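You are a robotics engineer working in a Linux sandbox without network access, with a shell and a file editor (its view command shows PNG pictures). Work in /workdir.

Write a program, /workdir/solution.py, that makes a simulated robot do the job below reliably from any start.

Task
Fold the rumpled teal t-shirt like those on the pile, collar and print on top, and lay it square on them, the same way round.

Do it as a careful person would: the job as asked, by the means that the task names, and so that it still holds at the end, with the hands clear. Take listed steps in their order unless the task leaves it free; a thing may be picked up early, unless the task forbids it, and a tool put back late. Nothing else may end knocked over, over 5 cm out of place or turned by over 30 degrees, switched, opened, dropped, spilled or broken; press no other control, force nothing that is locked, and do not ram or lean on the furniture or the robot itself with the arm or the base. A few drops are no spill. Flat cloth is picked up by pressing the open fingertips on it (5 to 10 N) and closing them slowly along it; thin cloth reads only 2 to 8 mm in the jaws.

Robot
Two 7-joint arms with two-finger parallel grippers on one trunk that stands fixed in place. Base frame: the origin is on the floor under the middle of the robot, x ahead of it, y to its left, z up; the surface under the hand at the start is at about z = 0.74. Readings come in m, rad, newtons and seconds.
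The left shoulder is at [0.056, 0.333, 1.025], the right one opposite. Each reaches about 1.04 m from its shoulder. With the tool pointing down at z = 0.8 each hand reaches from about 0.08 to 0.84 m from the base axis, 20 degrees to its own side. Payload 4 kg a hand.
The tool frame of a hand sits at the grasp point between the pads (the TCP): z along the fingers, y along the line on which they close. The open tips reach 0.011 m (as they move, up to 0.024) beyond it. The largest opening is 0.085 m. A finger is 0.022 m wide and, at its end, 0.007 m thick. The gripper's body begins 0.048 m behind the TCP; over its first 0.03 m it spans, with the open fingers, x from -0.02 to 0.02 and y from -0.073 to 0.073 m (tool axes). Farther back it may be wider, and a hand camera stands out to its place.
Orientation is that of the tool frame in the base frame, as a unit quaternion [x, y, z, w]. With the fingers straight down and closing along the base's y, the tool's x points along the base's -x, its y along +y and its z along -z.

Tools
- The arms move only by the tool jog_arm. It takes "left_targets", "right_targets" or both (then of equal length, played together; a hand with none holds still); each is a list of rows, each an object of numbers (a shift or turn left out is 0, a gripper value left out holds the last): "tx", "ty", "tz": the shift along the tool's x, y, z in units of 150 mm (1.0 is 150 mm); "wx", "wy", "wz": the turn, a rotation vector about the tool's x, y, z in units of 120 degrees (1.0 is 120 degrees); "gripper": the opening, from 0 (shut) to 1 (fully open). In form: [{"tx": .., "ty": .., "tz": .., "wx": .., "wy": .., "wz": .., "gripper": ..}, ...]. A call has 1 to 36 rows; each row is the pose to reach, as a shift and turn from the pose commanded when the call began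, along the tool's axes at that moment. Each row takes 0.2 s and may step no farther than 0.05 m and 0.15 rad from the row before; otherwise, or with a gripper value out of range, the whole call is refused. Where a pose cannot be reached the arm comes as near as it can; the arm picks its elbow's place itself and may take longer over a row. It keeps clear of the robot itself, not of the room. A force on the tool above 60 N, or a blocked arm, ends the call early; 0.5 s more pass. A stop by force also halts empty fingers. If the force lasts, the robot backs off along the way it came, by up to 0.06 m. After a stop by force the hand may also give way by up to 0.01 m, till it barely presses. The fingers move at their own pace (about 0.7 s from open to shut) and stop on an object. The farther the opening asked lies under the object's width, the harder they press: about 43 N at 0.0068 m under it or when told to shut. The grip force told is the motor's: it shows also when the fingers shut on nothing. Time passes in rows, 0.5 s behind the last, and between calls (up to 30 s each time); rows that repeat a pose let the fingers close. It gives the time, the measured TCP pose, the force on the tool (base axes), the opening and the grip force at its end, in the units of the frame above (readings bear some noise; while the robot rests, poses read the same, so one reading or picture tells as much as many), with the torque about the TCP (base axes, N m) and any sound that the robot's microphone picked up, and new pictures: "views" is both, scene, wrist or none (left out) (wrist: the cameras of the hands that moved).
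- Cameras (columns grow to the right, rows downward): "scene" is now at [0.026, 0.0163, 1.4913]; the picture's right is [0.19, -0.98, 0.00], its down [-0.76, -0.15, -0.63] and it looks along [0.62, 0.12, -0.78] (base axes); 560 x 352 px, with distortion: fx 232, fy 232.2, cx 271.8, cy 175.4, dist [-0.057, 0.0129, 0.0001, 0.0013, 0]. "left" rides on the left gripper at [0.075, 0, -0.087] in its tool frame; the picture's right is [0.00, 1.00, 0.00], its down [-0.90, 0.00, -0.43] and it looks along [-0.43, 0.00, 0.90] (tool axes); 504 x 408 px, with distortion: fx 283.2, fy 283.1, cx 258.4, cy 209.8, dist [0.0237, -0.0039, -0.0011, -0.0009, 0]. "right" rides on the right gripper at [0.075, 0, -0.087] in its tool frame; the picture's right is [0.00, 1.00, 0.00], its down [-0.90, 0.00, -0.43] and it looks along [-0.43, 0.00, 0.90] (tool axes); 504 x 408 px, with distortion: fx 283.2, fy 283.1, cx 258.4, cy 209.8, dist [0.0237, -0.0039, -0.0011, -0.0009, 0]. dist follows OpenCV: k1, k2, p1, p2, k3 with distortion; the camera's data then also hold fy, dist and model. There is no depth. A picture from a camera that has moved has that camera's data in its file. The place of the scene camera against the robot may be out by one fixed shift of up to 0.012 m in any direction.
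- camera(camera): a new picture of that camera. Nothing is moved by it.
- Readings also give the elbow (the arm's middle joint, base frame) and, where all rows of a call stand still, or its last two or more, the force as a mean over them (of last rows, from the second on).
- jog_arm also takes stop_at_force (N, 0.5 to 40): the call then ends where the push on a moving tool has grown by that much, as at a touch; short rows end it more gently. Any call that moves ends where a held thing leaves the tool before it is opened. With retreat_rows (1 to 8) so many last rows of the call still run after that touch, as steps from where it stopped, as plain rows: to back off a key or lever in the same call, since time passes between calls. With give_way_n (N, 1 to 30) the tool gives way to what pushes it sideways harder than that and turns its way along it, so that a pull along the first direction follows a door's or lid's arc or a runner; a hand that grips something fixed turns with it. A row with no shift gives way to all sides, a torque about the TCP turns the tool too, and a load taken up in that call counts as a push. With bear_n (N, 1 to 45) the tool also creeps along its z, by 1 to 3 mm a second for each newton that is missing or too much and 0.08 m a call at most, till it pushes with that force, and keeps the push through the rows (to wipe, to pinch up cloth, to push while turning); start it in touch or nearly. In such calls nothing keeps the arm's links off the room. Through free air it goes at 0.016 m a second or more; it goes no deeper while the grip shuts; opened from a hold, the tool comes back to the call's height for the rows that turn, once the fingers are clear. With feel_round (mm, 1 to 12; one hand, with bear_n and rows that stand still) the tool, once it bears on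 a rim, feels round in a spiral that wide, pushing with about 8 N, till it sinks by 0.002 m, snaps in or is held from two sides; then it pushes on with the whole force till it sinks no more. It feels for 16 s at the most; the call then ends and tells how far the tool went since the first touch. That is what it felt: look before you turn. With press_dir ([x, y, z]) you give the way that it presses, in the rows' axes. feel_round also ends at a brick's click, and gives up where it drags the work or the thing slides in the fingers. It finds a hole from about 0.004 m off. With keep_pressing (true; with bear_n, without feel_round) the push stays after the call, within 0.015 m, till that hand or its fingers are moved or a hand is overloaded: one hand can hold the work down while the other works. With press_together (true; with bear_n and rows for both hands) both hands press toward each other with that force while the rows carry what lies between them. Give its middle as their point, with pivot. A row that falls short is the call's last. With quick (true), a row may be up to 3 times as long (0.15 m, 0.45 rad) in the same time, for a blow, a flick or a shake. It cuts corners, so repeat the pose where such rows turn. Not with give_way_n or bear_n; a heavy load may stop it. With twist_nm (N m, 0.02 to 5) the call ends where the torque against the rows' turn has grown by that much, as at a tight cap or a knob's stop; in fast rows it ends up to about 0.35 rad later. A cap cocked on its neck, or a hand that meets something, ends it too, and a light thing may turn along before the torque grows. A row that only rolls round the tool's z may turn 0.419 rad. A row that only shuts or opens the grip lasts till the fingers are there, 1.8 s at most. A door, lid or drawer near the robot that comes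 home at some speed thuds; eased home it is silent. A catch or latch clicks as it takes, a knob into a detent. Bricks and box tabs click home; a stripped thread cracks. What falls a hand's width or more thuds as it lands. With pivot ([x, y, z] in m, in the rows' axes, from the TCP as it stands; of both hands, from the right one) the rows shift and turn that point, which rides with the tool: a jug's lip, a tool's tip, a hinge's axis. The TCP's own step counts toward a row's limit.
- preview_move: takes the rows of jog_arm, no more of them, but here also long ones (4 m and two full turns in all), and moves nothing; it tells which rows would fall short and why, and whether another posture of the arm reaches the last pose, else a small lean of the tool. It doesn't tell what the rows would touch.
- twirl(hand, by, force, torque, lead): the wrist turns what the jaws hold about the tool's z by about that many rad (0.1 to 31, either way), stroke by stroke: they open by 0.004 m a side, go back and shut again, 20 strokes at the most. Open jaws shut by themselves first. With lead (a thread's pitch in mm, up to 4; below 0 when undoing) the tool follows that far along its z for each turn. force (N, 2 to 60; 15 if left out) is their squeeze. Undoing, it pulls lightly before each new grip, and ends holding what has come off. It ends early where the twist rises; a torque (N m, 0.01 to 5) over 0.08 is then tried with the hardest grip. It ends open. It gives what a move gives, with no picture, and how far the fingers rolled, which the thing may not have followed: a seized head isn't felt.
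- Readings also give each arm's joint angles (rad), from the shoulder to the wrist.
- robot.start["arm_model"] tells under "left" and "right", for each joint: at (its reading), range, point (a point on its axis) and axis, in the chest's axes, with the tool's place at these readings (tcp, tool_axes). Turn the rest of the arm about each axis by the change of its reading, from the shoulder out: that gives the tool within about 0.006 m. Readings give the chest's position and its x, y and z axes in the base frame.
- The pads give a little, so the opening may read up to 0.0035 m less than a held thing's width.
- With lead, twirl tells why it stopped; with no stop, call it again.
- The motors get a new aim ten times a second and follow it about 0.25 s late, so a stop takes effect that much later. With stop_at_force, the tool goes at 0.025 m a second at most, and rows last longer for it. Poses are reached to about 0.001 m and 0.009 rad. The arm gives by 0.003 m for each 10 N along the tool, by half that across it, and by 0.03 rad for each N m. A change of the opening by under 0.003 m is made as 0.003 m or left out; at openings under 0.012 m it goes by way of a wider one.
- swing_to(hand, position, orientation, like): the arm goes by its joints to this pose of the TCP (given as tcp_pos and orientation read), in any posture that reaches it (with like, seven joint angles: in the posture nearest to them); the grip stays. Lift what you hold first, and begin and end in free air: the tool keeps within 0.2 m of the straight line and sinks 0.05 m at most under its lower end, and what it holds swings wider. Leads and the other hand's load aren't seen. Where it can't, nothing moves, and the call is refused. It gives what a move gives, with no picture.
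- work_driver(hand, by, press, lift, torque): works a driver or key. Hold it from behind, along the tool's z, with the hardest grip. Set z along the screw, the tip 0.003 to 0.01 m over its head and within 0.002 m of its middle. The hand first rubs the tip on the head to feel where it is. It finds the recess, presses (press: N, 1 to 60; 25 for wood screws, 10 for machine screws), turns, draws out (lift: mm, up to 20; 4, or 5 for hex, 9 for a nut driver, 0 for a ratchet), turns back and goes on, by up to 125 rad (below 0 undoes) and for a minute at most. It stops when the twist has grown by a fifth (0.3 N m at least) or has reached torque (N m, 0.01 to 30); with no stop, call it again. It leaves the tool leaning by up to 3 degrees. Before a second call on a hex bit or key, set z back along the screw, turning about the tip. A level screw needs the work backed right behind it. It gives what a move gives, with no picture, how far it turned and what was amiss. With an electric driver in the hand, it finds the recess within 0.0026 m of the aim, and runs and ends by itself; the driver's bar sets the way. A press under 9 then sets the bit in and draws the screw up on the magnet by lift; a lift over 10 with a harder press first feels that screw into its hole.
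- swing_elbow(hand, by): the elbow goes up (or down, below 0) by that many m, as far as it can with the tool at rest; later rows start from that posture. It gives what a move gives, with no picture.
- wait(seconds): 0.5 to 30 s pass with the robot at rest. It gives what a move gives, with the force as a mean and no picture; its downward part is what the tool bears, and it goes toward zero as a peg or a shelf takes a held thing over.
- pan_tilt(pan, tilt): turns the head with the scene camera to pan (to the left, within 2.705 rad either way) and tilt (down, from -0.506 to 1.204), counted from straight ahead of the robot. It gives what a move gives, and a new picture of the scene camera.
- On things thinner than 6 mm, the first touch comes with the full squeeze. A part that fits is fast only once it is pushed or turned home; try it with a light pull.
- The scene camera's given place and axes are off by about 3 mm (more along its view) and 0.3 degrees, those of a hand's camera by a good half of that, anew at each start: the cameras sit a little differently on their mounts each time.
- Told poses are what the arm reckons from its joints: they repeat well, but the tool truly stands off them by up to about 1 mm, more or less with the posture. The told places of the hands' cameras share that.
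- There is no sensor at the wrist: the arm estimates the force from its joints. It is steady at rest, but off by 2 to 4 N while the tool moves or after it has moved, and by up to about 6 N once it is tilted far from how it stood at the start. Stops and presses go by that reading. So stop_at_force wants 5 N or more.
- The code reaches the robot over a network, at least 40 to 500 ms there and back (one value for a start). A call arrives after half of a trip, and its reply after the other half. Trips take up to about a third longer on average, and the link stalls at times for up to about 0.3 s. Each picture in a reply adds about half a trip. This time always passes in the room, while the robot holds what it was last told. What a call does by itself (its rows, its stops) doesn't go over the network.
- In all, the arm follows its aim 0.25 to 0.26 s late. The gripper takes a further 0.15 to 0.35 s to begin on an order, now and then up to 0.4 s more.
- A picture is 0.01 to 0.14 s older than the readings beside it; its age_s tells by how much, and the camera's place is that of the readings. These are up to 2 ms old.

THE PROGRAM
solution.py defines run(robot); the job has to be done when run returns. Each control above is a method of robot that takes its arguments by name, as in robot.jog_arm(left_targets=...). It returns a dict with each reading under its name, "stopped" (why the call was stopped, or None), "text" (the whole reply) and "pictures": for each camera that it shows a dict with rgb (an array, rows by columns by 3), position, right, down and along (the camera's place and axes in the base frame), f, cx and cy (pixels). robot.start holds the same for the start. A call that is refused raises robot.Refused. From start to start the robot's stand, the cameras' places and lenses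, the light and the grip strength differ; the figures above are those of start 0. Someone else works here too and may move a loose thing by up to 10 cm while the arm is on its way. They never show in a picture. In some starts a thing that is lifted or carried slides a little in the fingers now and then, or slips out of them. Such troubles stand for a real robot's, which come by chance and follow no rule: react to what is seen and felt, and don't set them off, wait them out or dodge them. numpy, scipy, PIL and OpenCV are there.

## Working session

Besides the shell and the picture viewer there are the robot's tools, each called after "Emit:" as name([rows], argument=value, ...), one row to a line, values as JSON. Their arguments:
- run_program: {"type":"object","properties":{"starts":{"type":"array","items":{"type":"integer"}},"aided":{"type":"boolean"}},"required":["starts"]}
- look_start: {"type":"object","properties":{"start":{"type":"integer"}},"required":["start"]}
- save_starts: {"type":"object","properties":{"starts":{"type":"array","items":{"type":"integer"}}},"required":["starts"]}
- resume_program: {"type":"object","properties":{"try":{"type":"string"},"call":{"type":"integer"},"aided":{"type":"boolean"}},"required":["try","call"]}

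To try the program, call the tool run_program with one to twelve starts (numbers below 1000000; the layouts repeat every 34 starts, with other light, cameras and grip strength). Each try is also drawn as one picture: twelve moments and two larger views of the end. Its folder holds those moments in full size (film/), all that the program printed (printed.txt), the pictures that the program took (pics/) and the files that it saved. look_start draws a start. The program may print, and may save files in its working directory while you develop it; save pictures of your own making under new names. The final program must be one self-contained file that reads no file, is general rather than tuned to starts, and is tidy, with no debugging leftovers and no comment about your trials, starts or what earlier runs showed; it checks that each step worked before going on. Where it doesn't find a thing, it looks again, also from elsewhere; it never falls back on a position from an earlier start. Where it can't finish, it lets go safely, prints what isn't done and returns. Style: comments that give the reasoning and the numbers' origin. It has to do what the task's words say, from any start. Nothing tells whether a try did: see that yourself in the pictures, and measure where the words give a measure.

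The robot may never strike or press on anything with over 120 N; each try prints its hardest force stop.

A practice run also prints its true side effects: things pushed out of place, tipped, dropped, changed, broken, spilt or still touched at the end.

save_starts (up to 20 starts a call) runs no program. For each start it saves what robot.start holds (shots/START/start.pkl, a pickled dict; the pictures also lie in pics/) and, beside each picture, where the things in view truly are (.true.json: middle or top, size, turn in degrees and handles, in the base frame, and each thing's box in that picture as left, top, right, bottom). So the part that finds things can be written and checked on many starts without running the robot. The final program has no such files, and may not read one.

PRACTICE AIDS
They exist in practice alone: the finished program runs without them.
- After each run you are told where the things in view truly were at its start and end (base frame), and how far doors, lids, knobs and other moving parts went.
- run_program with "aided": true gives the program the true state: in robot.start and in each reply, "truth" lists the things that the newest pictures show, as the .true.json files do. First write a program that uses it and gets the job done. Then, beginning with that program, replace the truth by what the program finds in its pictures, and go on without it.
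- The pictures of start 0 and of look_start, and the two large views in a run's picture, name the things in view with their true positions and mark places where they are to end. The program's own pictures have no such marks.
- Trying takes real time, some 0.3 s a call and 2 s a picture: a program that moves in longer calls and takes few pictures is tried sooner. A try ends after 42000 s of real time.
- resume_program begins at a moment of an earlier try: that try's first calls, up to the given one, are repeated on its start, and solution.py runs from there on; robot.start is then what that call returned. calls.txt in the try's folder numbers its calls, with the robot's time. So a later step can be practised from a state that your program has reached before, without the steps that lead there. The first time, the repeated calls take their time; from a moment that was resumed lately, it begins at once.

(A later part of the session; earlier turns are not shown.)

```bash
cd /workdir; cat dev/work.py | head -420
```

```text
# ---------------------------------------------------------------- the job

INSET = 0.02                                      # of a pinch from the cloth's edge: a finger's width
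HANG = 0.71                                       # height at which a shirt, two piles long, hangs free
BODY = 1.6                                        # a spread shirt's width over a folded one's
DEEPER = 0.013
TAPER = 0.05
LINE = -0.01
SHORT = 0.025
END = 0.02
LEAN = 0.7
FORWARD = 0.006
GATE = 1.
PAT = 0.03
TOP_OPEN = 0.025


class Job:
    def __init__(self, robot):
        self.robot, self.arms = robot, Arms(robot)
        self.table = 0.74
        self.pile = None
        self.halved = None                        # the way the collar heads, once the shirt is halved
        self.stacked = False

    # ---- looking

    def shot(self, camera):
        """A camera's latest picture, and the pixels in which the robot may hide things."""
        picture = self.arms.pictures[camera]
        hidden = np.zeros(picture["rgb"].shape[:2], np.uint8)
        if camera != "scene":
            tcp, axes = self.arms.measured(camera)
            hidden[int(pixels(picture, tcp + axes @ [0.013, 0, SHUT_TIP + 0.003])[1]):] = 1
            return picture, hidden > 0
        for hand in HANDS:
            tcp, axes = self.arms.measured(hand)
            chain = [SHOULDER[hand], np.array(self.arms.read[hand + "_elbow"]), tcp - axes[:, 2] * HAND,
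                     tcp - axes[:, 2] * 0.1, tcp + axes @ [0.07, 0, -0.11], tcp - axes[:, 2] * 0.03]
            for point in np.vstack([np.linspace(a, b, 12) for a, b in zip(chain, chain[1:])]):
                depth = (point - picture["position"]) @ picture["along"]
                if depth > 0.1:
                    cv2.circle(hidden, tuple(map(int, pixels(picture, point))), int(picture["f"] * 0.07 / depth), 1, -1)
        return picture, hidden > 0

    def view(self, *cameras, above=0.005):
        """The table's top as the cameras' latest pictures show it, with the pile left out."""
        shots = [self.shot(camera) for camera in cameras]
        view = View(level(self.table + above), *shots)
        covered = np.zeros(PLAN.shape[:2], np.uint8)
        for picture, _ in shots:
            eye, foot = np.array(picture["position"]), self.pile.corners()
            top = eye[:2] + (foot - eye[:2]) * (eye[2] - self.table - above) / max(eye[2] - self.pile_top, 0.05)
            cells = ((np.vstack([foot, top]) - PLAN[0, 0]) / CELL)[:, ::-1].astype(np.int32)
            cv2.fillConvexPoly(covered, cv2.convexHull(cells), 1)
        # The scene camera's place may be out by 0.012 m, which slanting rays make twice as much.
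        covered = morph(covered, cv2.MORPH_DILATE, 0.025 if "scene" in cameras else 0.015)
        # What hangs over the table's edge cannot be pinched, and the hands keep off the wall behind.
        covered |= (PLAN[..., 0] < self.near + 0.01) | (PLAN[..., 0] > self.near + 0.7) | (PLAN[..., 1] < self.right + 0.01)
        view.cloth &= ~covered
        view.seen &= ~covered
        return view

    def shirt(self, view):
        mask = largest(morph(view.cloth, cv2.MORPH_OPEN, 0.005))
        if area(mask) < 0.004:
            raise Lost("the shirt is not to be seen on the table")
        return view.cloth & morph(mask, cv2.MORPH_DILATE, 0.01)

    def check_unmoved(self, before, points):
        """The arms can hide cloth but not add any: new cloth near the points means that it was moved."""
        fresh = self.view("scene").cloth & before.seen & ~morph(before.cloth, cv2.MORPH_DILATE, 0.015)
        fresh &= np.any([within(point, 0.3) for point in points], axis=0)
        if area(fresh) > 0.002:
            raise Missed("the shirt has been moved")

    def overlook(self, middle, angle, yaw, grip):
        """Both hand cameras' view of the table from 0.5 m up, which is true to about 0.003 m."""
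        points = {h: np.append(middle + along(angle) * SIDE[h] * 0.15, self.table) for h in HANDS}
        self.arms.move({h: [spot_to_see(h, points[h], 0.4, yaw, grip)] for h in HANDS}, views="both")
        return self.view(*HANDS)

    def park(self, hand):
        return to((0.42, 0.42 * SIDE[hand]), self.table + 0.3, 0, PINCH_OPEN, (0, 0))

    def survey(self, pan):
        """Find the table's free part, its height, and the pile."""
        arms = self.arms
        for hand in HANDS:
            arms.swing(hand, to((0.48, 0.3 * SIDE[hand]), self.table + 0.28, 0, FULL_OPEN, (0, 0)))
        arms.take(self.robot.pan_tilt(pan=pan, tilt=0.95))
        arms.move({"left": [to((0.7, 0.2), 1.2, grip=PINCH_OPEN)], "right": [self.park("right")]}, views="scene")
        view = View(level(self.table), self.shot("scene"))
        labels, count = ndimage.label(view.cloth)
        blobs = sorted((labels == k for k in range(1, count + 1)), key=area)[-2:]
        if len(blobs) < 2 or area(blobs[0]) < 0.01:
            raise Upset("the shirt and the pile are not both to be seen")
        # The pile is the one that fills its rectangle, as far as the arms let it be seen.
        heap, pile = sorted(blobs, key=lambda m: area(m & view.seen) / area(box_round(m, 0).mask(CELL) & view.seen))
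        middle, picture = PLAN[heap].mean(0), arms.pictures["scene"]
        self.near = table_edge(view, picture, middle, 0, -1, 0.25)
        self.right = table_edge(view, picture, (self.near + 0.12, middle[1]), 1, -1, 0.1)
        self.table = self.touch("right", (self.near + 0.15, self.right + 0.08), self.table + 0.02)
        rough = box_round(pile, 0)
        aside, above = (self.look_at_pile(rough, leftward, 0)[0] for leftward in (-0.2, -0.02))
        self.pile_top = height_of(aside, above, PLAN[rough.mask(-0.07)], self.table)
        self.measure_pile(rough)
        self.mid = (self.right + self.pile.middle[1] - self.pile.width / 2) / 2

    def touch(self, hand, xy, above):
        """The height of what lies under xy, felt with the fingertips."""
        self.arms.move({hand: [to(xy, above + 0.1), to(z=above)]})
        if not self.arms.move({hand: [to(z=above - 0.07)]}, pace=0.005, stop_at_force=5)["stopped"]:
            raise Upset("felt no table where it should be")
        height = self.arms.tips(hand)[2]
        self.arms.move({hand: [to(z=height + 0.1)]})
        return height

    def look_at_pile(self, pile, leftward=0., yaw=math.pi / 2):
        """From 0.55 m up, by default with the picture's long side along the pile."""
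        spot = spot_to_see("left", np.append(pile.point(-0.04, leftward), self.table), 0.46, yaw, 0)
        self.arms.move({"left": [spot], "right": [self.park("right")]}, views="both")
        return self.shot("left")

    def measure_pile(self, rough):
        """The top shirt's outline and print. Its rounded edges are widest some 0.005 m under its top."""
        view = View(level(self.pile_top - 0.005), self.look_at_pile(rough))
        mask = largest(morph(view.cloth & view.seen & rough.mask(0.04), cv2.MORPH_OPEN, 0.005))
        letters = lettering(view, morph(mask, cv2.MORPH_ERODE, 0.02))
        if letters is None:
            raise Upset("the print on the pile is not to be seen")
        self.pile = box_round(mask, 0)
        self.print_to_fold = self.pile.length / 2 + self.pile.local(letters.mean(0))[0]
        self.print_points = len(letters)

    # ---- handling

    def close_on(self, points, surface):
        """Press the open tips on the cloth at {hand: xy} and close them along it."""
        arms = self.arms
        for hand in points:
            arms.aim[hand] = arms.measured(hand)
        arms.move({h: [to(xy, surface + 0.045), to(z=surface + 0.007)] for h, xy in points.items()})
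        arms.squeeze(list(points))
        for hand in points:
            if not self.holds(hand):
                raise Missed(f"the {hand} fingers closed on nothing")

    def holds(self, hand):
        return self.arms.spot[hand][4] < 0.001 < self.arms.opening(hand)

    def take_corner(self, hand, choose, radii=(0.06,), above=0.005):
        """Pinch the corner that choose(view) gives as (tip, the way it points), with a closer look
        for each radius that it is sought in. The other hand stays as it is."""
        for tries_left in (2, 1, 0):
            try:
                before = self.view("scene")
                tip, out = choose(self.view("scene", above=above))
                for radius in radii:
                    yaw = self.corner_yaw(hand, tip, out)
                    spot = spot_to_see(hand, np.append(tip, self.table), 0.08 + 1.5 * radius, yaw, PINCH_OPEN)
                    self.arms.move({hand: [spot]}, views="both")
                    self.check_unmoved(before, [tip])
                    view = self.view(hand)
                    tip, way = tip_of(view.cloth & view.seen & within(tip, radius), out)
                self.close_on({hand: tip - unit(way + out) * INSET}, self.table)
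                return self.check_unmoved(before, [tip])
            except Missed:
                if not tries_left:
                    raise
                self.let_go([hand])

    def corner_yaw(self, hand, tip, out):
        """The fingers close across the corner; but where the hand has to lean, across the arm, so
        that both tips still come down on the table."""
        arm = tip - SHOULDER[hand][:2]
        if np.linalg.norm(arm) > 0.7:
            return heading(arm)
        return wrap(heading(out) - 0.2 * SIDE[hand], math.pi) + 0.2 * SIDE[hand]

    def pick_up(self, points, yaw):
        """Pinch a point with each hand. Returns their distance."""
        before = self.view("scene")
        self.arms.move({h: [to(xy, self.table + 0.12, yaw, lean=(0, 0))] for h, xy in points.items()}, views="scene")
        self.check_unmoved(before, points.values())
        self.close_on(points, self.table)
        self.check_unmoved(before, points.values())
        return np.linalg.norm(points["left"] - points["right"])

    def let_go(self, hands, park=True):
        """Open, wait for the fingers, back off along them, and look from the parking places."""
        ways = {}
        for hand in hands:
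            here, back = self.arms.spot[hand][:3], -self.arms.aim[hand][1][:, 2]
            steps = [here + back * distance for distance in (0.002, 0.004, 0.006, 0.008, 0.07)]
            ways[hand] = [to(p[:2], p[2], grip=0.03) for p in steps] + [to(z=steps[-1][2] + 0.07)] + [self.park(hand)] * park
        self.arms.move(ways, views="scene")

    def pair(self, middle, angle, span, z, yaw=None):
        """Waypoints for both hands, `span` apart on a line that heads for the left one."""
        return {h: to(middle + along(angle) * SIDE[h] * span / 2, z, yaw) for h in HANDS}

    def carry(self, *pairs, **how):
        reply = self.arms.move({h: [pair[h] for pair in pairs] for h in HANDS}, **how)
        if not all(map(self.holds, HANDS)):
            raise Upset("the shirt has slipped from a hand")
        return reply

    def span(self):
        return np.linalg.norm(self.arms.tips("left") - self.arms.tips("right"))

    def stretch(self, middle, angle, z, yaw, least, most):
        """Lift by both hands and draw them apart till the cloth is taut. The stop lies well over the
        force's error of 4 N, and the knit gives by 0.03 m under it, so the hands ease off by that."""
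        self.carry(self.pair(middle, angle, min(least, self.span()), z, yaw))
        if not self.carry(self.pair(middle, angle, most, z), pace=0.005, stop_at_force=7, views="scene")["stopped"]:
            return most
        span = self.span() - 0.03
        self.carry(self.pair(middle, angle, span, z), views="scene")
        return span

    # ---- spreading

    def chest(self, view):
        """The tip of the lobe that bears the print, as the collar lies just beyond the lettering."""
        mask = self.shirt(view)
        letters = lettering(view, mask)
        return farthest(mask if letters is None else mask & within(letters.mean(0), 0.09), PLAN[mask].mean(0))

    def take_chest(self):
        """Pinch the shirt near its collar. Returns the hand that has it."""
        hand = "left" if self.chest(self.view("scene", above=0.025))[0][1] > 0.02 else "right"
        self.take_corner(hand, self.chest, (0.09, 0.03), above=0.025)
        return hand

    def take_off_pile(self):
        """Pinch the shirt that lies on the pile under its collar. Returns the hand that has it."""
        xy = self.pile.point(0.09, 0)
        self.arms.move({"left": [to(xy, self.pile_top + 0.15, 0, TOP_OPEN, (0, 0))]})
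        self.close_on({"left": xy}, self.pile_top + 0.02)
        self.arms.move({"left": [to(z=self.pile_top + 0.35)]})
        return "left"

    def trail(self, hand):
        """Let the shirt hang from one hand, then draw it out so that its lowest corner lies alone."""
        side, free = SIDE[hand], OTHER[hand]
        way = [to(z=min(self.arms.spot[hand][2] + 0.15, self.table + HANG)),
               to((0.55, self.mid - 0.19 * side), self.table + HANG, 0, lean=(0, 0)),
               to((0.55, self.mid + 0.29 * side), self.table + 0.29)]
        self.arms.move({hand: way, free: [self.park(free)] * 3}, views="scene")
        if not self.holds(hand):
            raise Upset("the shirt has slipped from the hand")

    def corner_toward(self, direction):
        return lambda view: tip_of(self.shirt(view), direction)

    def take_hem(self, upper):
        """From the chest in one hand to one corner of the hem in each."""
        lower = OTHER[upper]
        # Hung by its chest, a shirt's lowest point is a corner of the hem.
        self.trail(upper)
        self.take_corner(lower, self.corner_toward((0, SIDE[lower])))
        # Hung by chest and corner, its lowest point is the hem's other corner: lay it down so.
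        skew = -0.26 * SIDE[lower]
        end = np.array([self.near + 0.08, self.mid - 0.04 * SIDE[lower]])
        other_corner = self.corner_toward(along(skew + 0.45 * SIDE[lower]))
        for tries_left in (2, 1, 0):
            span = self.stretch(end + along(skew) * 0.48, skew + math.pi / 2, self.table + 0.48, 0, 0.44, 0.72)
            self.carry(self.pair(end, skew + math.pi / 2, span, self.table + 0.06), views="scene")
            apart = np.linalg.norm(other_corner(self.view("scene"))[0] - self.arms.tips(lower)[:2])
            # Where the corners lie much closer than the hem is wide, the hand has a bunch of it.
            if 0.55 < apart / (BODY * self.pile.width) < 1.15 or not tries_left:
                break
            self.let_go([lower])
            self.take_corner(lower, other_corner)
        self.let_go([upper])
        self.take_corner(upper, other_corner)

    def print_faces_robot(self, x):
        """Whether the shirt that hangs across the table at x shows a quarter of its print or more."""
        wall = np.dstack([np.full(PLAN.shape[:2], x), PLAN[..., 1], PLAN[..., 0] + 0.4])
        view = View(wall, self.shot("scene"))
        sheet = largest(view.cloth & (np.abs(wall[..., 1] - self.mid) < 0.33) & (wall[..., 2] > self.table + 0.08))
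        return (view.print & sheet).sum() > self.print_points / 4

    def spread(self, upper):
        """Hang the shirt by its hem and lay it down, print up, along the table's depth."""
        self.halved, self.stacked = None, False
        self.take_hem(upper)
        span = self.stretch(np.array([0.62, self.mid]), math.pi / 2, self.table + HANG, 0, 0.33, 0.52)
        first, last = self.near + 0.68, max(self.near - 0.01, 0.25)
        if self.print_faces_robot(0.62):
            first, last = max(self.near - 0.02, 0.23), self.near + 0.68
        # Going down no faster than along, the hands keep the cloth that is laid from bunching.
        low = max(0.025, HANG - 0.02 - abs(last - first))
        self.carry(self.pair(np.array([first, self.mid]), math.pi / 2, span, self.table + HANG))
        self.carry(self.pair(np.array([last, self.mid]), math.pi / 2, span, self.table + low))
        self.let_go(HANDS)

    # ---- folding

    def flat_shirt(self, view, angle=None):
        """A Box as wide as the shirt on the line where it is to be halved, heading for the collar;
        None unless the body lies spread, print up, with its sides straight."""
        mask = self.shirt(view)
        letters = lettering(view, mask)
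        if letters is None:
            return None
        middle = letters.mean(0)
        frame = Box(middle, heading(middle - PLAN[mask].mean(0)) if angle is None else angle)
        for _ in range(3):
            # The sleeves end 0.1 m under the print.
            (left, one, stray), (right, two, other) = (edge_of(mask, frame, -0.33, -0.13, side) for side in (1, -1))
            frame = Box(middle, (one + two) / 2)
        # Hanging by the hem's corners has sheared the knit, and its rows run like the lines of print.
        # They also arch, the more so the more the sides draw in toward the hem.
        taper, climb = one - two, slant(letters, frame)
        depth = self.print_to_fold + DEEPER + TAPER * taper
        ends = np.array([frame.point(climb * y - depth, y) for y in (left - taper * depth / 2, taper * depth / 2 - right)])
        line = Box(ends.mean(0), heading(ends[0] - ends[1]) - math.pi / 2, 0, np.linalg.norm(ends[0] - ends[1]))
        # A lengthwise pleat will be pulled out, but a hem that is turned back could come into the pinch.
        below = reach_of(mask, Box(line.middle, frame.angle + math.pi / 2), (-0.14, 0, 0.14), 1).min()
        spread = 0.78 < line.width / (BODY * self.pile.width) < 1.15 and below > 0.19 and max(stray, other) < 0.012
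        even = abs(taper) < 0.25 * GATE and abs(climb) < 0.25 * GATE and abs(left - right) < 0.1 * GATE
        return line if spread and even else None

    def half_shirt(self, view, angle):
        """A Box in the middle of the cross fold, heading for the collar and as long as the halved
        shirt; None unless that fold is straight, level with the print and as far under it as it should be."""
        mask = self.shirt(view)
        letters = lettering(view, mask)
        if letters is None:
            return None
        middle = letters.mean(0)
        for _ in range(2):
            below, across, stray = edge_of(mask, Box(middle, angle + math.pi / 2), -0.17, 0.17, 1)
            angle = across - math.pi / 2
        extra = below - self.print_to_fold
        half = Box(middle - along(angle) * below, angle, self.pile.length + extra)
        climb = slant(letters, half)
        return half if abs(extra - 0.004) < 0.018 * GATE and abs(climb) < 0.12 * GATE and stray < 0.012 else None

    def halve(self, rough):
        """Lift the shirt by the two ends of the cross fold and lay it down again, so that the lower
        half trails under the upper one. It ends with its collar to the left."""
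        turned = 1 if math.cos(rough.angle) > 0 else -1
        view = self.overlook(rough.point(0.05, 0), rough.angle + turned * math.pi / 2, wrap(rough.angle - math.pi / 2), PINCH_OPEN)
        line = self.flat_shirt(view, rough.angle)
        if line is None:
            raise Unfit("the shirt is not spread as well as it seemed")
        yaw, across = wrap(line.angle - math.pi / 2), (1 + turned) * math.pi / 2
        span = self.pick_up({h: line.point(0, turned * SIDE[h] * (line.width / 2 - INSET)) for h in HANDS}, yaw)
        high = self.table + self.pile.length + 0.04
        taut = max(span, BODY * self.pile.width - 2 * INSET) + 0.012
        span = self.stretch(line.middle, yaw + across, high - 0.03, yaw, span, taut)
        # The hand nearer to the robot has to stay out of the other arm's way.
        goal = Box((max(self.near + 0.24, 0.5), self.mid - 0.19 + 0.06 * turned), math.pi / 2 - 0.17 * turned)
        start, last = goal.point(self.pile.length + 0.07, 0), goal.angle - math.pi / 2

        def hands(place, yaw, z, lean):
            pair = self.pair(place, yaw + across, span, z, yaw)
            pair["right"][5:] = along(yaw + math.pi / 2) * lean
            return pair

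        self.carry(*[hands(line.middle + (start - line.middle) * s, yaw + (last - yaw) * s, high, 0.45 * s)
                     for s in np.linspace(0, 1, 7)[1:]])
        self.carry(hands(goal.middle, last, self.table + 0.02, 0.3), pace=0.035)
        self.halved = goal.angle
        self.let_go(HANDS)

    def stack(self, rough):
        """Hang the halved shirt by its right side fold and take it to the pile."""
        # The pile is measured anew, as someone may have moved it meanwhile.
        self.measure_pile(self.pile)
        pile = self.pile
        view = self.overlook(rough.point(pile.length / 2, -0.03), rough.angle, rough.angle, 0.06)
        half = self.half_shirt(view, rough.angle)
        if half is None:
            raise Unfit("the shirt is not halved as well as it seemed")
        # The upper pinch must take both the shoulder and the hem, which is shorter where that is longer.
        side = 0.004 - pile.width / 2
        top = reach_of(self.shirt(view), Box(half.middle, half.angle + math.pi / 2), [side], -1)[0]
        ends = {"left": min(top - 0.035, pile.length - 0.062 - abs(half.length - pile.length)), "right": 0.022}
        span = self.pick_up({h: half.point(end, side) for h, end in ends.items()}, half.angle) + 0.008
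        between = sum(ends.values()) / 2
        self.halved = None
        self.lay_on_pile(half.point(between, side), half.angle, span, between - half.length / 2 + FORWARD)

    def lay_on_pile(self, middle, angle, span, lengthwise):
        """Laid leftward onto the pile, the hanging shirt's lower end becomes the left flap; on the
        way back the body covers it and the right flap trails under."""
        arms, pile = self.arms, self.pile

        def hands(place, angle, z, left=(0, 0), right=0., twist=0.):
            pair = self.pair(place, angle, span, z, angle)
            pair["left"][5:] = left
            pair["right"][3] += twist
            pair["right"][5:] = along(angle + twist + math.pi / 2) * right
            return pair

        def over(leftward, height, *leans):
            return hands(pile.point(lengthwise, leftward), pile.angle, self.pile_top + height, *leans)

        high, aloft = 0.52, np.array([0.56, self.mid + 0.03])
        line, turn_at = 1.5 * pile.width + LINE, pile.width / 2 - SHORT
        self.carry(hands(middle, angle, self.table + 0.03), hands(aloft, angle, self.pile_top + high))
        self.carry(*[hands(aloft, angle + (pile.angle - angle) * s, self.pile_top + high, (0.6 * s, 0), 0.9 * s, 0.26 * s)
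                     for s in np.linspace(0, 1, 7)[1:]], over(line - high, high, (0.6, 0), 1.2, 0.26), pace=0.04)
        arms.take(self.robot.wait(seconds=1))
        self.carry(over(turn_at, line - turn_at, (0.25, 0.45), 1.2, 0.26),
                   over(turn_at, line - pile.width / 2, (0.25, 0.45), 1.2, 0.26), pace=0.028)
        self.carry(over(END - pile.width / 2, 0.022, (0, LEAN), LEAN), pace=0.028)
        self.stacked = True
        self.let_go(HANDS, park=False)
        arms.move({"left": [to(z=self.table + 0.35, lean=(0, 0))], "right": [to((0.4, self.mid - 0.05), self.table + 0.25)]})

    def pat_down(self):
        """Press the left fold flat, which the laying has left standing as a loop."""
        arms, pile = self.arms, self.pile
```

```bash
cd /workdir; cat dev/work.py | sed -n 415,490p; echo -----; cat dev/dbg.py; echo -----; cat dev/x3.py; echo ----; cat dev/var.py; cat dev/mkvar.py; for f in v1 v3 v4 v5 sh feat; do echo "--- $f"; cat dev/$f.py; done
```

```text
        self.let_go(HANDS, park=False)
        arms.move({"left": [to(z=self.table + 0.35, lean=(0, 0))], "right": [to((0.4, self.mid - 0.05), self.table + 0.25)]})

    def pat_down(self):
        """Press the left fold flat, which the laying has left standing as a loop."""
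        arms, pile = self.arms, self.pile
        for lengthwise in (0.09, -0.02, -0.11):
            xy = pile.point(lengthwise, pile.width / 2 - PAT)
            arms.move({"left": [to(xy, self.pile_top + 0.09, pile.angle - math.pi / 2, 0.07, (0, 0.3)), to(z=self.pile_top + 0.045)]})
            arms.move({"left": [to(z=self.pile_top)]}, pace=0.005, stop_at_force=8)
            arms.move({"left": [to(z=self.pile_top + 0.09)]})

    def lies_square(self):
        """Whether the print lies where the pile's does, and no edge stands out over the pile's."""
        pile = self.pile
        view = View(level(self.pile_top + 0.015), self.look_at_pile(pile))
        mask = largest(view.cloth & view.seen & pile.mask(0.2))
        letters = lettering(view, morph(mask, cv2.MORPH_ERODE, 0.02))
        if letters is None or len(letters) < 0.7 * self.print_points:
            return False
        outline = pile.local(PLAN[mask])
        over = np.abs(outline).max(0) - np.array([pile.length, pile.width]) / 2
        shift = pile.local(letters.mean(0)) - (self.print_to_fold - pile.length / 2, 0)
        climb = slant(letters, pile)
        return over.max() < 0.022 and np.abs(shift).max() < 0.02 and abs(climb) < 0.12

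    def put_down(self):
        """Lay whatever hangs from the hands on the table, drawn out, and let go of it."""
        arms = self.arms
        held = [h for h in HANDS if self.holds(h) and arms.spot[h][2] > self.table + 0.1]
        if held:
            hand, self.halved = max(held, key=arms.opening), None
            # Side by side over the table's middle, the arms are out of each other's way.
            ways = self.pair(np.array([0.5, self.mid]), math.pi / 2, 0.3, self.table + 0.5, 0)
            for h in HANDS:
                ways[h][4:] = 0 if h == hand else PINCH_OPEN, 0, 0
            arms.move({h: [to(z=arms.spot[h][2] + 0.03, grip=ways[h][4]), ways[h]] for h in HANDS})
            self.trail(hand)
            arms.move({hand: [to((self.near + 0.15, self.mid + 0.2 * SIDE[hand]), self.table + 0.05)]})
        self.let_go(HANDS, park=False)

    def next_step(self):
        """Look how the shirt lies and take it one step further. Returns whether the job is done."""
        for hand in reversed(HANDS):
            if self.arms.twisted(hand):
                self.arms.swing(hand, self.park(hand))
        self.arms.move({h: [self.park(h)] for h in HANDS}, views="scene")
        try:
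            if self.stacked:
                raise Lost("the shirt lies on the pile, but not neatly")
            view = self.view("scene")
            half = None if self.halved is None else self.half_shirt(view, self.halved)
            line = None if half else self.flat_shirt(view)
        except Lost:
            self.spread(self.take_off_pile())
            return False
        try:
            if half:
                self.stack(half)
                self.pat_down()
                return self.lies_square()
            if line:
                self.halve(line)
                return False
        except Unfit:
            self.arms.move({h: [self.park(h)] for h in HANDS}, views="scene")
        self.spread(self.take_chest())
        return False
-----

# ================================================================ development wrappers
import time, sys, functools
V = {}
T0 = time.time()
NOTE = [0]
PILE = {}
LOG = open("log.txt", "w")
TRUE = {}
def trace(arms, reply):
    r = arms.read
    s = " ".join(f"{h[0].upper()}{arms.tips(h).round(3).tolist()} F{np.round(r[h + '_wrist_force']).astype(int).tolist()} o{r[h + '_opening'] * 1000:.1f}" for h in HANDS)
    LOG.write(f"[{r['clock']:.1f}|{time.time() - T0:.0f}] {s} {reply.get('stopped') or ''}\n")
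    LOG.write(f"      q {np.round(r['left_joint angles'], 2).tolist()} {np.round(r['right_joint angles'], 2).tolist()}\n")
    for t in reply.get("truth") or []:
        if "yaw" in t and PILE.get(t["foot_top_z"][0]) != t["centre"]:
            PILE[t["foot_top_z"][0]] = t["centre"]; LOG.write(f"      pile {t['centre']} {t['yaw']}\n")
        if "own_corners" in t:
            TRUE.update(t)
            LOG.write(f"      truth {t['own_corners']} neck {t.get('neck')} top {t.get('top_z')} open {t.get('lies_open')} box {t.get('corners')}\n")
    LOG.flush()
def note(name, view, points=(), lines=()):
    im, nearest = None, np.full(PLAN.shape[:2], np.inf)
    for picture, hidden in view.shots:
        shown = lay_out(picture, picture["rgb"], view.points); distance = np.linalg.norm(view.points - picture["position"], axis=-1)
        better = (lay_out(picture, ~hidden, view.points) > 0.5) & (distance < nearest); nearest[better] = distance[better]
        im = shown if im is None else np.where(better[..., None], shown, im)
    im = (255 * (im / 255.) ** 0.7).astype(np.uint8)
    im[view.cloth & ~morph(view.cloth, cv2.MORPH_ERODE, CELL)] = (255, 80, 80)
    im[view.print] = (255, 0, 255)
    im[~view.seen] //= 2
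    px = lambda p: tuple(int(v) for v in ((np.array(p[:2]) - PLAN[0, 0]) / CELL)[::-1])
    for k, p in enumerate(points):
        cv2.circle(im, px(p), 4, [(255, 255, 0), (0, 90, 255), (255, 0, 255), (255, 128, 0)][k % 4], 2)
    for l in lines:
        cv2.polylines(im, [np.array([px(p) for p in l])], False, (255, 255, 0), 1)
    im = np.ascontiguousarray(im[::-1, ::-1][30:420, 30:540])
    cv2.putText(im, f"{NOTE[0]} {name}", (3, 16), 0, 0.6, (255, 0, 0), 2)
    cv2.imwrite(f"n{NOTE[0]:02d}_{name.split()[0]}.png", im[..., ::-1])
    NOTE[0] += 1
def mark(job, n):
    LOG.write(f"== {n}\n"); print(n, round(job.arms.read["clock"]), round(time.time() - T0))
def r3(*v): return np.round(np.hstack(v).astype(float), 3).tolist()
def after(cls, name, report):
    """Call report(locals, result) whenever the method returns."""
    f = getattr(cls, name); code = f.__code__
    def g(*a, **k):
        got, old = {}, sys.gettrace()
        def tracer(frame, event, arg):
            if frame.f_code is not code: return None
            sys.settrace(lambda *x: None); frame.f_trace_lines = False
            def local(fr, ev, ar):
                if ev == "return": got.update(fr.f_locals)
                return local
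            return local
        sys.settrace(tracer)
        try: out = f(*a, **k)
        finally:
            if old is None: sys.settrace(None)
        try: report(type("L", (), got), out)
        except Exception as e: LOG.write(f"      report {name} {e!r}\n")
        return out
    setattr(cls, name, g)
_take, _move = Arms.take, Arms.move
def take(self, reply):
    _take(self, reply); trace(self, reply); return reply
def move(self, ways, pace=0.046, views=None, **how):
    return _move(self, ways, pace, views or (None if V.get("blind") else "scene"), **how)
Arms.take, Arms.move = take, move
def _flat(l, out):
    if l.letters is None: print("  flat? no print"); return note("flat", l.view)
    print("  flat?", "ok" if out else "no", "w,taper,climb,l-r,stray,below,ang", r3(l.line.width, l.taper, l.climb, l.left - l.right, max(l.stray, l.other), l.below, math.degrees(l.frame.angle)))
    note("flat", l.view, [l.middle], [l.ends])
def _half(l, out):
    if l.letters is None: print("  half? no print"); return note("half", l.view)
    print("  half?", "ok" if out else "no", "extra,climb,stray,tops,sides", r3(l.extra, l.climb, l.stray, reach_of(l.mask, Box(l.half.middle, l.across), (-0.14, 0.14), -1), *[reach_of(l.mask, l.half, [0.04], s) for s in (1, -1)]))
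    note("half", l.view, [l.middle], [[l.half.point(0, 0.25), l.half.point(0, -0.25)]])
def _square(l, out):
    note("end", l.view, [], [np.vstack([l.pile.corners()] * 2)]); h = np.array([l.pile.length, l.pile.width]) / 2
    print("square?", out, "far,left,near,right", r3(l.outline.max(0) - h, -l.outline.min(0) - h), "print", r3(l.shift, l.climb, len(l.letters) / l.self.print_points), "top", TRUE.get("top_z"))
def _pile(l, out):
    j = l.self; note("pile", l.view, [l.letters.mean(0)], [np.vstack([j.pile.corners()] * 2)])
    print("table", r3(j.table, j.near, j.right), "pile", r3(j.pile_top, j.pile.middle, j.pile.angle, j.pile.length, j.pile.width, j.print_to_fold, j.print_points))
after(Job, "flat_shirt", _flat); after(Job, "half_shirt", _half); after(Job, "lies_square", _square); after(Job, "measure_pile", _pile)
after(Job, "close_on", lambda l, o: print("  grip", [round(l.arms.opening(h) * 1000, 1) for h in l.points]))
after(Job, "stretch", lambda l, o: print("  span", round(o, 3)))
after(Job, "take_corner", lambda l, o: (note("corner", l.view, [l.tip]), l.tries_left < 2 and print("  MISSED", 2 - l.tries_left)))
after(Job, "check_unmoved", lambda l, o: LOG.write(f"      fresh {area(l.fresh):.4f}\n"))
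after(Job, "chest", lambda l, o: note("chest", l.view, [o[0]]))
after(Job, "print_faces_robot", lambda l, o: note(f"hang {(l.view.print & l.sheet).sum()}", l.view))
after(Job, "take_hem", lambda l, o: (print("  apart", round(l.apart, 3)), mark(l.self, "both")))
for _n, _m in (("spread", "spread"), ("halve", "halved"), ("stack", "stacked"), ("pat_down", "patted")):
    after(Job, _n, lambda l, o, _m=_m: mark(l.self, _m))
_toward = Job.corner_toward
def toward(self, direction):
    f = _toward(self, direction)
    def choose(view):
        c = f(view); note("toward", view, [c[0]]); return c
    return choose
Job.corner_toward = toward
-----
def run(robot):
    import traceback
    V.update(VARIANTS[min(VARIANTS,key=lambda k:np.linalg.norm(np.array(k)-robot.start['left_tcp_pos'][:2]))]); print(V)
    globals().update({k:v for k,v in V.items() if k.isupper()})
    job=Job(robot); job.survey(0.15)
    if V.get('mock'):
        c=robot.c; chest=job.chest
        job.chest=lambda view: (lambda n:(n,unit(n-c.x[:,:2].mean(0))))(c.x[c.near(0,0.085,1),:2].astype(float))
        if V.get('flat'):
            c.x[:,0]=job.near+0.355+V['flat']*(0.34-c.U[:,1]); c.x[:,1]=job.mid-V['flat']*c.U[:,0]; c.x[:,2]=0.745+c.U[:,2]*c.th*0.55; c.v[:]=0; robot.quiet=0; robot.wait(1)
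    take_chest=job.take_chest
    def limited():
        if time.time()-T0>V.get('nonew',2500): raise SystemExit
        return take_chest()
    job.take_chest=limited
    pat=job.pat_down
    job.pat_down=lambda:(job.lies_square(),pat())
    upset=False
    try:
        for k in range(10):
            try:
                if upset: job.put_down()
                upset=False
                if job.next_step() or job.stacked: break
            except (Upset,robot.Refused) as e:
                print('UPSET',round(job.arms.read['clock']),repr(e)[:140],[f.name for f in traceback.extract_tb(e.__traceback__) if f.name!='g'][2:]); upset=True
        if job.stacked and V.get('redo',1):
            job.look_at_pile(job.pile,-0.1); job.arms.move({h:[job.park(h)] for h in HANDS})
            mark(job,'redo'); job.take_off_pile()
            job.arms.move({'left':[to((0.55,job.mid+0.1),job.table+HANG)]})
            print('  hangs',np.array(TRUE['own_corners'])[:,2].tolist(),'neck',TRUE['neck'][2],'open',job.arms.opening('left')); mark(job,'hung')
    except SystemExit: print('limit')
    except Upset as e: print('UPSET',repr(e)[:100])
----
VARIANTS={(0.5031, 0.2058): {'GATE': 1.7}, (0.5173, 0.2874): {'GATE': 1.7, 'TOP_OPEN': 0.015}, (0.4951, 0.224): {'GATE': 1.7, 'PAT': 0.045, 'TOP_OPEN': 0.035}, (0.4692, 0.274): {'GATE': 1.7, 'PAT': 0.02, 'TOP_OPEN': 0.015}, (0.5077, 0.1943): {'GATE': 1.7, 'LINE': -0.025}, (0.4183, 0.193): {'GATE': 1.7, 'LINE': -0.025, 'PAT': 0.045, 'TOP_OPEN': 0.015}, (0.4801, 0.2543): {'GATE': 1.7, 'LINE': 0.005, 'TOP_OPEN': 0.035}, (0.4924, 0.231): {'GATE': 1.7, 'LEAN': 0.9, 'END': 0.025}, (0.489, 0.2374): {'GATE': 1.7, 'LEAN': 0.5, 'END': 0.015, 'TOP_OPEN': 0.015}, (0.4944, 0.2264): {'GATE': 1.7, 'PAT': 0.02}, (0.5052, 0.4147): {'GATE': 1.7, 'PAT': 0.06}, (0.471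, 0.2711): {'GATE': 1.7, 'TOP_OPEN': 0.035}}
import pickle,sys
def make(D):
    out={}
    for s,v in D.items():
        p=pickle.load(open(f'/workdir/shots/{s}/start.pkl','rb'))['left_tcp_pos'][:2]
        out[tuple(round(float(a),4) for a in p)]=v
    assert len(out)==len(D)
    open('/workdir/dev/var.py','w').write('VARIANTS='+repr(out)+'\n')
if __name__=='__main__': make({0:{}})
--- v1
from off import *
import sys
ims=[]; run0=sys.argv[1]
def fin(im,t,pts=()):
    px=lambda q:(int(240-q[1]*1000),int(240-q[0]*1000))
    cv2.rectangle(im,px((0.186,0.143)),px((-0.186,-0.143)),(255,255,0),1)
    for q in pts: cv2.circle(im,px(q),4,(255,0,0),-1)
    cv2.putText(im,t,(3,18),0,0.6,(255,0,0),2); return im
S=sys.argv[2].split(',')
run=f'/workdir/runs/{run0}_start{S[0]}'; c=pile_of(run)
ims.append(fin(rect(load(sorted(glob.glob(run+'/pics/*_left.png'))[3]),c,0.775),'pile'))
for s in S:
    run=f'/workdir/runs/{run0}_start{s}'; c=pile_of(run); t=truths(run)[-1]
    ims.append(fin(rect(load(sorted(glob.glob(run+'/pics/*_left.png'))[-1]),c,0.797),f'{s} top {t[3]}',[*(t[5]-c),t[2]-c]))
ims+=[ims[0]*0]*(-len(ims)%4)
Image.fromarray(np.vstack([np.hstack(ims[i:i+4]) for i in range(0,len(ims),4)])).save('t.png')
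--- v3
from off import *
import sys
ims=[]
for s in sys.argv[2].split(','):
    run=f'/workdir/runs/{sys.argv[1]}_start{s}'; c=pile_of(run)
    p=load(sorted(glob.glob(run+'/pics/*_scene.png'))[-1]); u,v=pixels(p,np.array([c[0],c[1],0.79]))
    im=Image.fromarray((255*(p['rgb']/255.)**0.55).astype(np.uint8)).crop((u-85,v-70,u+75,v+80)).resize((480,450),Image.BICUBIC); im=np.array(im)
    cv2.putText(im,f'{s} top {truths(run)[-1][3]}',(3,18),0,0.6,(255,0,0),2); ims.append(im)
ims+=[ims[0]*0]*(-len(ims)%4)
Image.fromarray(np.vstack([np.hstack(ims[i:i+4]) for i in range(0,len(ims),4)])).save('t.png')
--- v4
from off import *
import sys
# spread (hand cameras) and halved (hand cameras) at 1.4 mm/px
ims=[]
for s in sys.argv[2].split(','):
    run=f'/workdir/runs/{sys.argv[1]}_start{s}'
    for kind in ('flat','half'):
        f=sorted(glob.glob(run+f'/n*_{kind}.png'))
        im=np.array(Image.open(f[-1]).convert('RGB'))[40:390,110:460].copy()
        im=cv2.resize((255*(im/255.)**0.8).astype(np.uint8),(480,480),interpolation=cv2.INTER_CUBIC)
        cv2.putText(im,f'{s} {kind}',(3,18),0,0.6,(255,0,0),2); ims.append(im)
ims+=[ims[0]*0]*(-len(ims)%4)
Image.fromarray(np.vstack([np.hstack(ims[i:i+4]) for i in range(0,len(ims),4)])).save('t.png')
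--- v5
from off import *
import sys
# 'toward' notes with the true hem corners (green), sleeves (orange), neck (white) at that time
from PIL import ImageDraw
rows=[]
for s in sys.argv[2].split(','):
    run=f'/workdir/runs/{sys.argv[1]}_start{s}'; ims=[]
    f=[a for a in sorted(glob.glob(run+'/n*.png')) if a.split('_')[-1][:-4] in('toward','hang','corner')]
    keep=[a for k,a in enumerate(f) if 'toward' not in a or 'toward' not in f[min(k+1,len(f)-1)]][1:]
    for a in keep[:int(sys.argv[3])]:
        i=Image.open(a).convert('RGB').crop((60,40,450,390)); ImageDraw.Draw(i).text((3,3),f'{s} {a.split("/")[-1]}',fill=(255,0,0)); ims.append(np.array(i))
    ims+=[ims[0]*0]*(int(sys.argv[3])-len(ims)); rows.append(np.hstack(ims))
Image.fromarray(np.vstack(rows)).save('t.png')
--- sh
import sys,glob,os
from PIL import Image,ImageDraw
def sheet(run,starts,kinds,cols,scale,crop=None):
    P=[]
    for s in starts:
        f=[a for a in sorted(glob.glob(f'/workdir/runs/{run}_start{s}/n*.png')) if a.split('_')[-1][:-4] in kinds]
        P+=[(s,a) for a in f]+[(s,None)]*(-len(f)%cols)
    ims=[]
    for s,p in P:
        if p:
            i=Image.open(p).convert('RGB'); lab=i.crop((0,0,300,22))
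            if crop: i=i.crop(crop); i.paste(lab.crop((0,0,min(i.width,240),22)),(0,0))
            ImageDraw.Draw(i).text((3,i.height-14),f'start {s}',fill=(255,0,0)); ims.append(i)
        else: ims.append(None)
    w,h=next(i for i in ims if i).size
    S=Image.new('RGB',(w*cols,h*(len(ims)//cols)))
    for k,i in enumerate(ims):
        if i: S.paste(i,(w*(k%cols),h*(k//cols)))
    S.resize((int(S.width*scale),int(S.height*scale)),Image.LANCZOS).save('/workdir/dev/t.png')
if __name__=='__main__':
    a=sys.argv; sheet(a[1],a[2].split(','),a[3].split(','),int(a[4]),float(a[5]),(0,20,450,390))
--- feat
from off import *
import sys,os
def shot(f):
    p=load(f); hidden=np.zeros(p['rgb'].shape[:2],bool)
    z=p['along']*0.902+p['down']*-0.432; x=p['along']*-0.432+p['down']*-0.902
    tcp=p['position']-x*0.075+z*0.087
    hidden[int(pixels(p,tcp+x*0.013+z*(SHUT_TIP+0.003))[1]):]=1
    return p,hidden
def overlooks(run):
    out=[]
    for f in sorted(glob.glob(run+'/pics/*_right.json')):
        l=f.replace('_right','_left')
        if not os.path.exists(l): continue
        a,b=json.load(open(f)),json.load(open(l))
        if all(1.2<q['position'][2]<1.3 and q['along'][2]<-0.8 for q in(a,b)) and abs(a['position'][2]-b['position'][2])<0.04 and 0.2<np.linalg.norm(np.array(a['position'])-b['position'])<0.36: out.append((l[:-5]+'.png',f[:-5]+'.png'))
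    return out
def view_of(run,pair):
    v=View(level(0.745),*[shot(f) for f in pair]); c=pile_of(run)[:2]
    v.cloth&=~Box(c,0,0.42,0.34).mask(); m=largest(morph(v.cloth,cv2.MORPH_OPEN,0.005))
    return v,v.cloth&morph(m,cv2.MORPH_DILATE,0.01)
def marks(v,m):
    k=v.print&m; k&=largest(morph(k,cv2.MORPH_DILATE,0.025)); return PLAN[k]
def printshape(P,frame):
    l=frame.local(P); l-=l.mean(0)
    w,u=np.linalg.eigh(l.T@l); pca=math.atan(u[0,1]/u[1,1])
    st=np.linspace(-0.075,0.075,16); top=np.array([l[np.abs(l[:,1]-s)<0.008,0].max(initial=-1) for s in st])
    c=np.polyfit(st,top,2); return pca,c[1],c[0]
if __name__=='__main__':
  for s in sys.argv[2].split(','):
    run=f'/workdir/runs/{sys.argv[1]}_start{s}'; O=overlooks(run); txt=open(run+'/printed.txt').read()
    ang=math.radians(ast.literal_eval(re.findall(r'flat\? (\[.*?\])',txt)[-1])[-1])
    v,m=view_of(run,O[0]); P=marks(v,m); frame=Box(P.mean(0),ang)
    for _ in range(3):
        (left,one,_),(right,two,_)=(edge_of(m,frame,-0.33,-0.13,side) for side in(1,-1)); frame=Box(frame.point(0,(left-right)/2),(one+two)/2,0,left+right)
    fr=Box(P.mean(0),frame.angle+math.pi/2)
    sh=reach_of(m,fr,(0.19,0.139,-0.139,-0.19),-1)
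    print(s,len(O),'flat conv',round(one-two,3),'print',np.round(printshape(P,frame),3),'off',frame.local(P.mean(0))[1].round(3),'shoulders',sh.round(3))
    if len(O)>1:
        h=ast.literal_eval(re.findall(r'half\? (\[.*?\])',txt)[-1]); v,m=view_of(run,O[1]); P=marks(v,m)
        print('       half depth',h[0],'print',np.round(printshape(P,Box(P.mean(0),math.radians(h[2]))),3))
```

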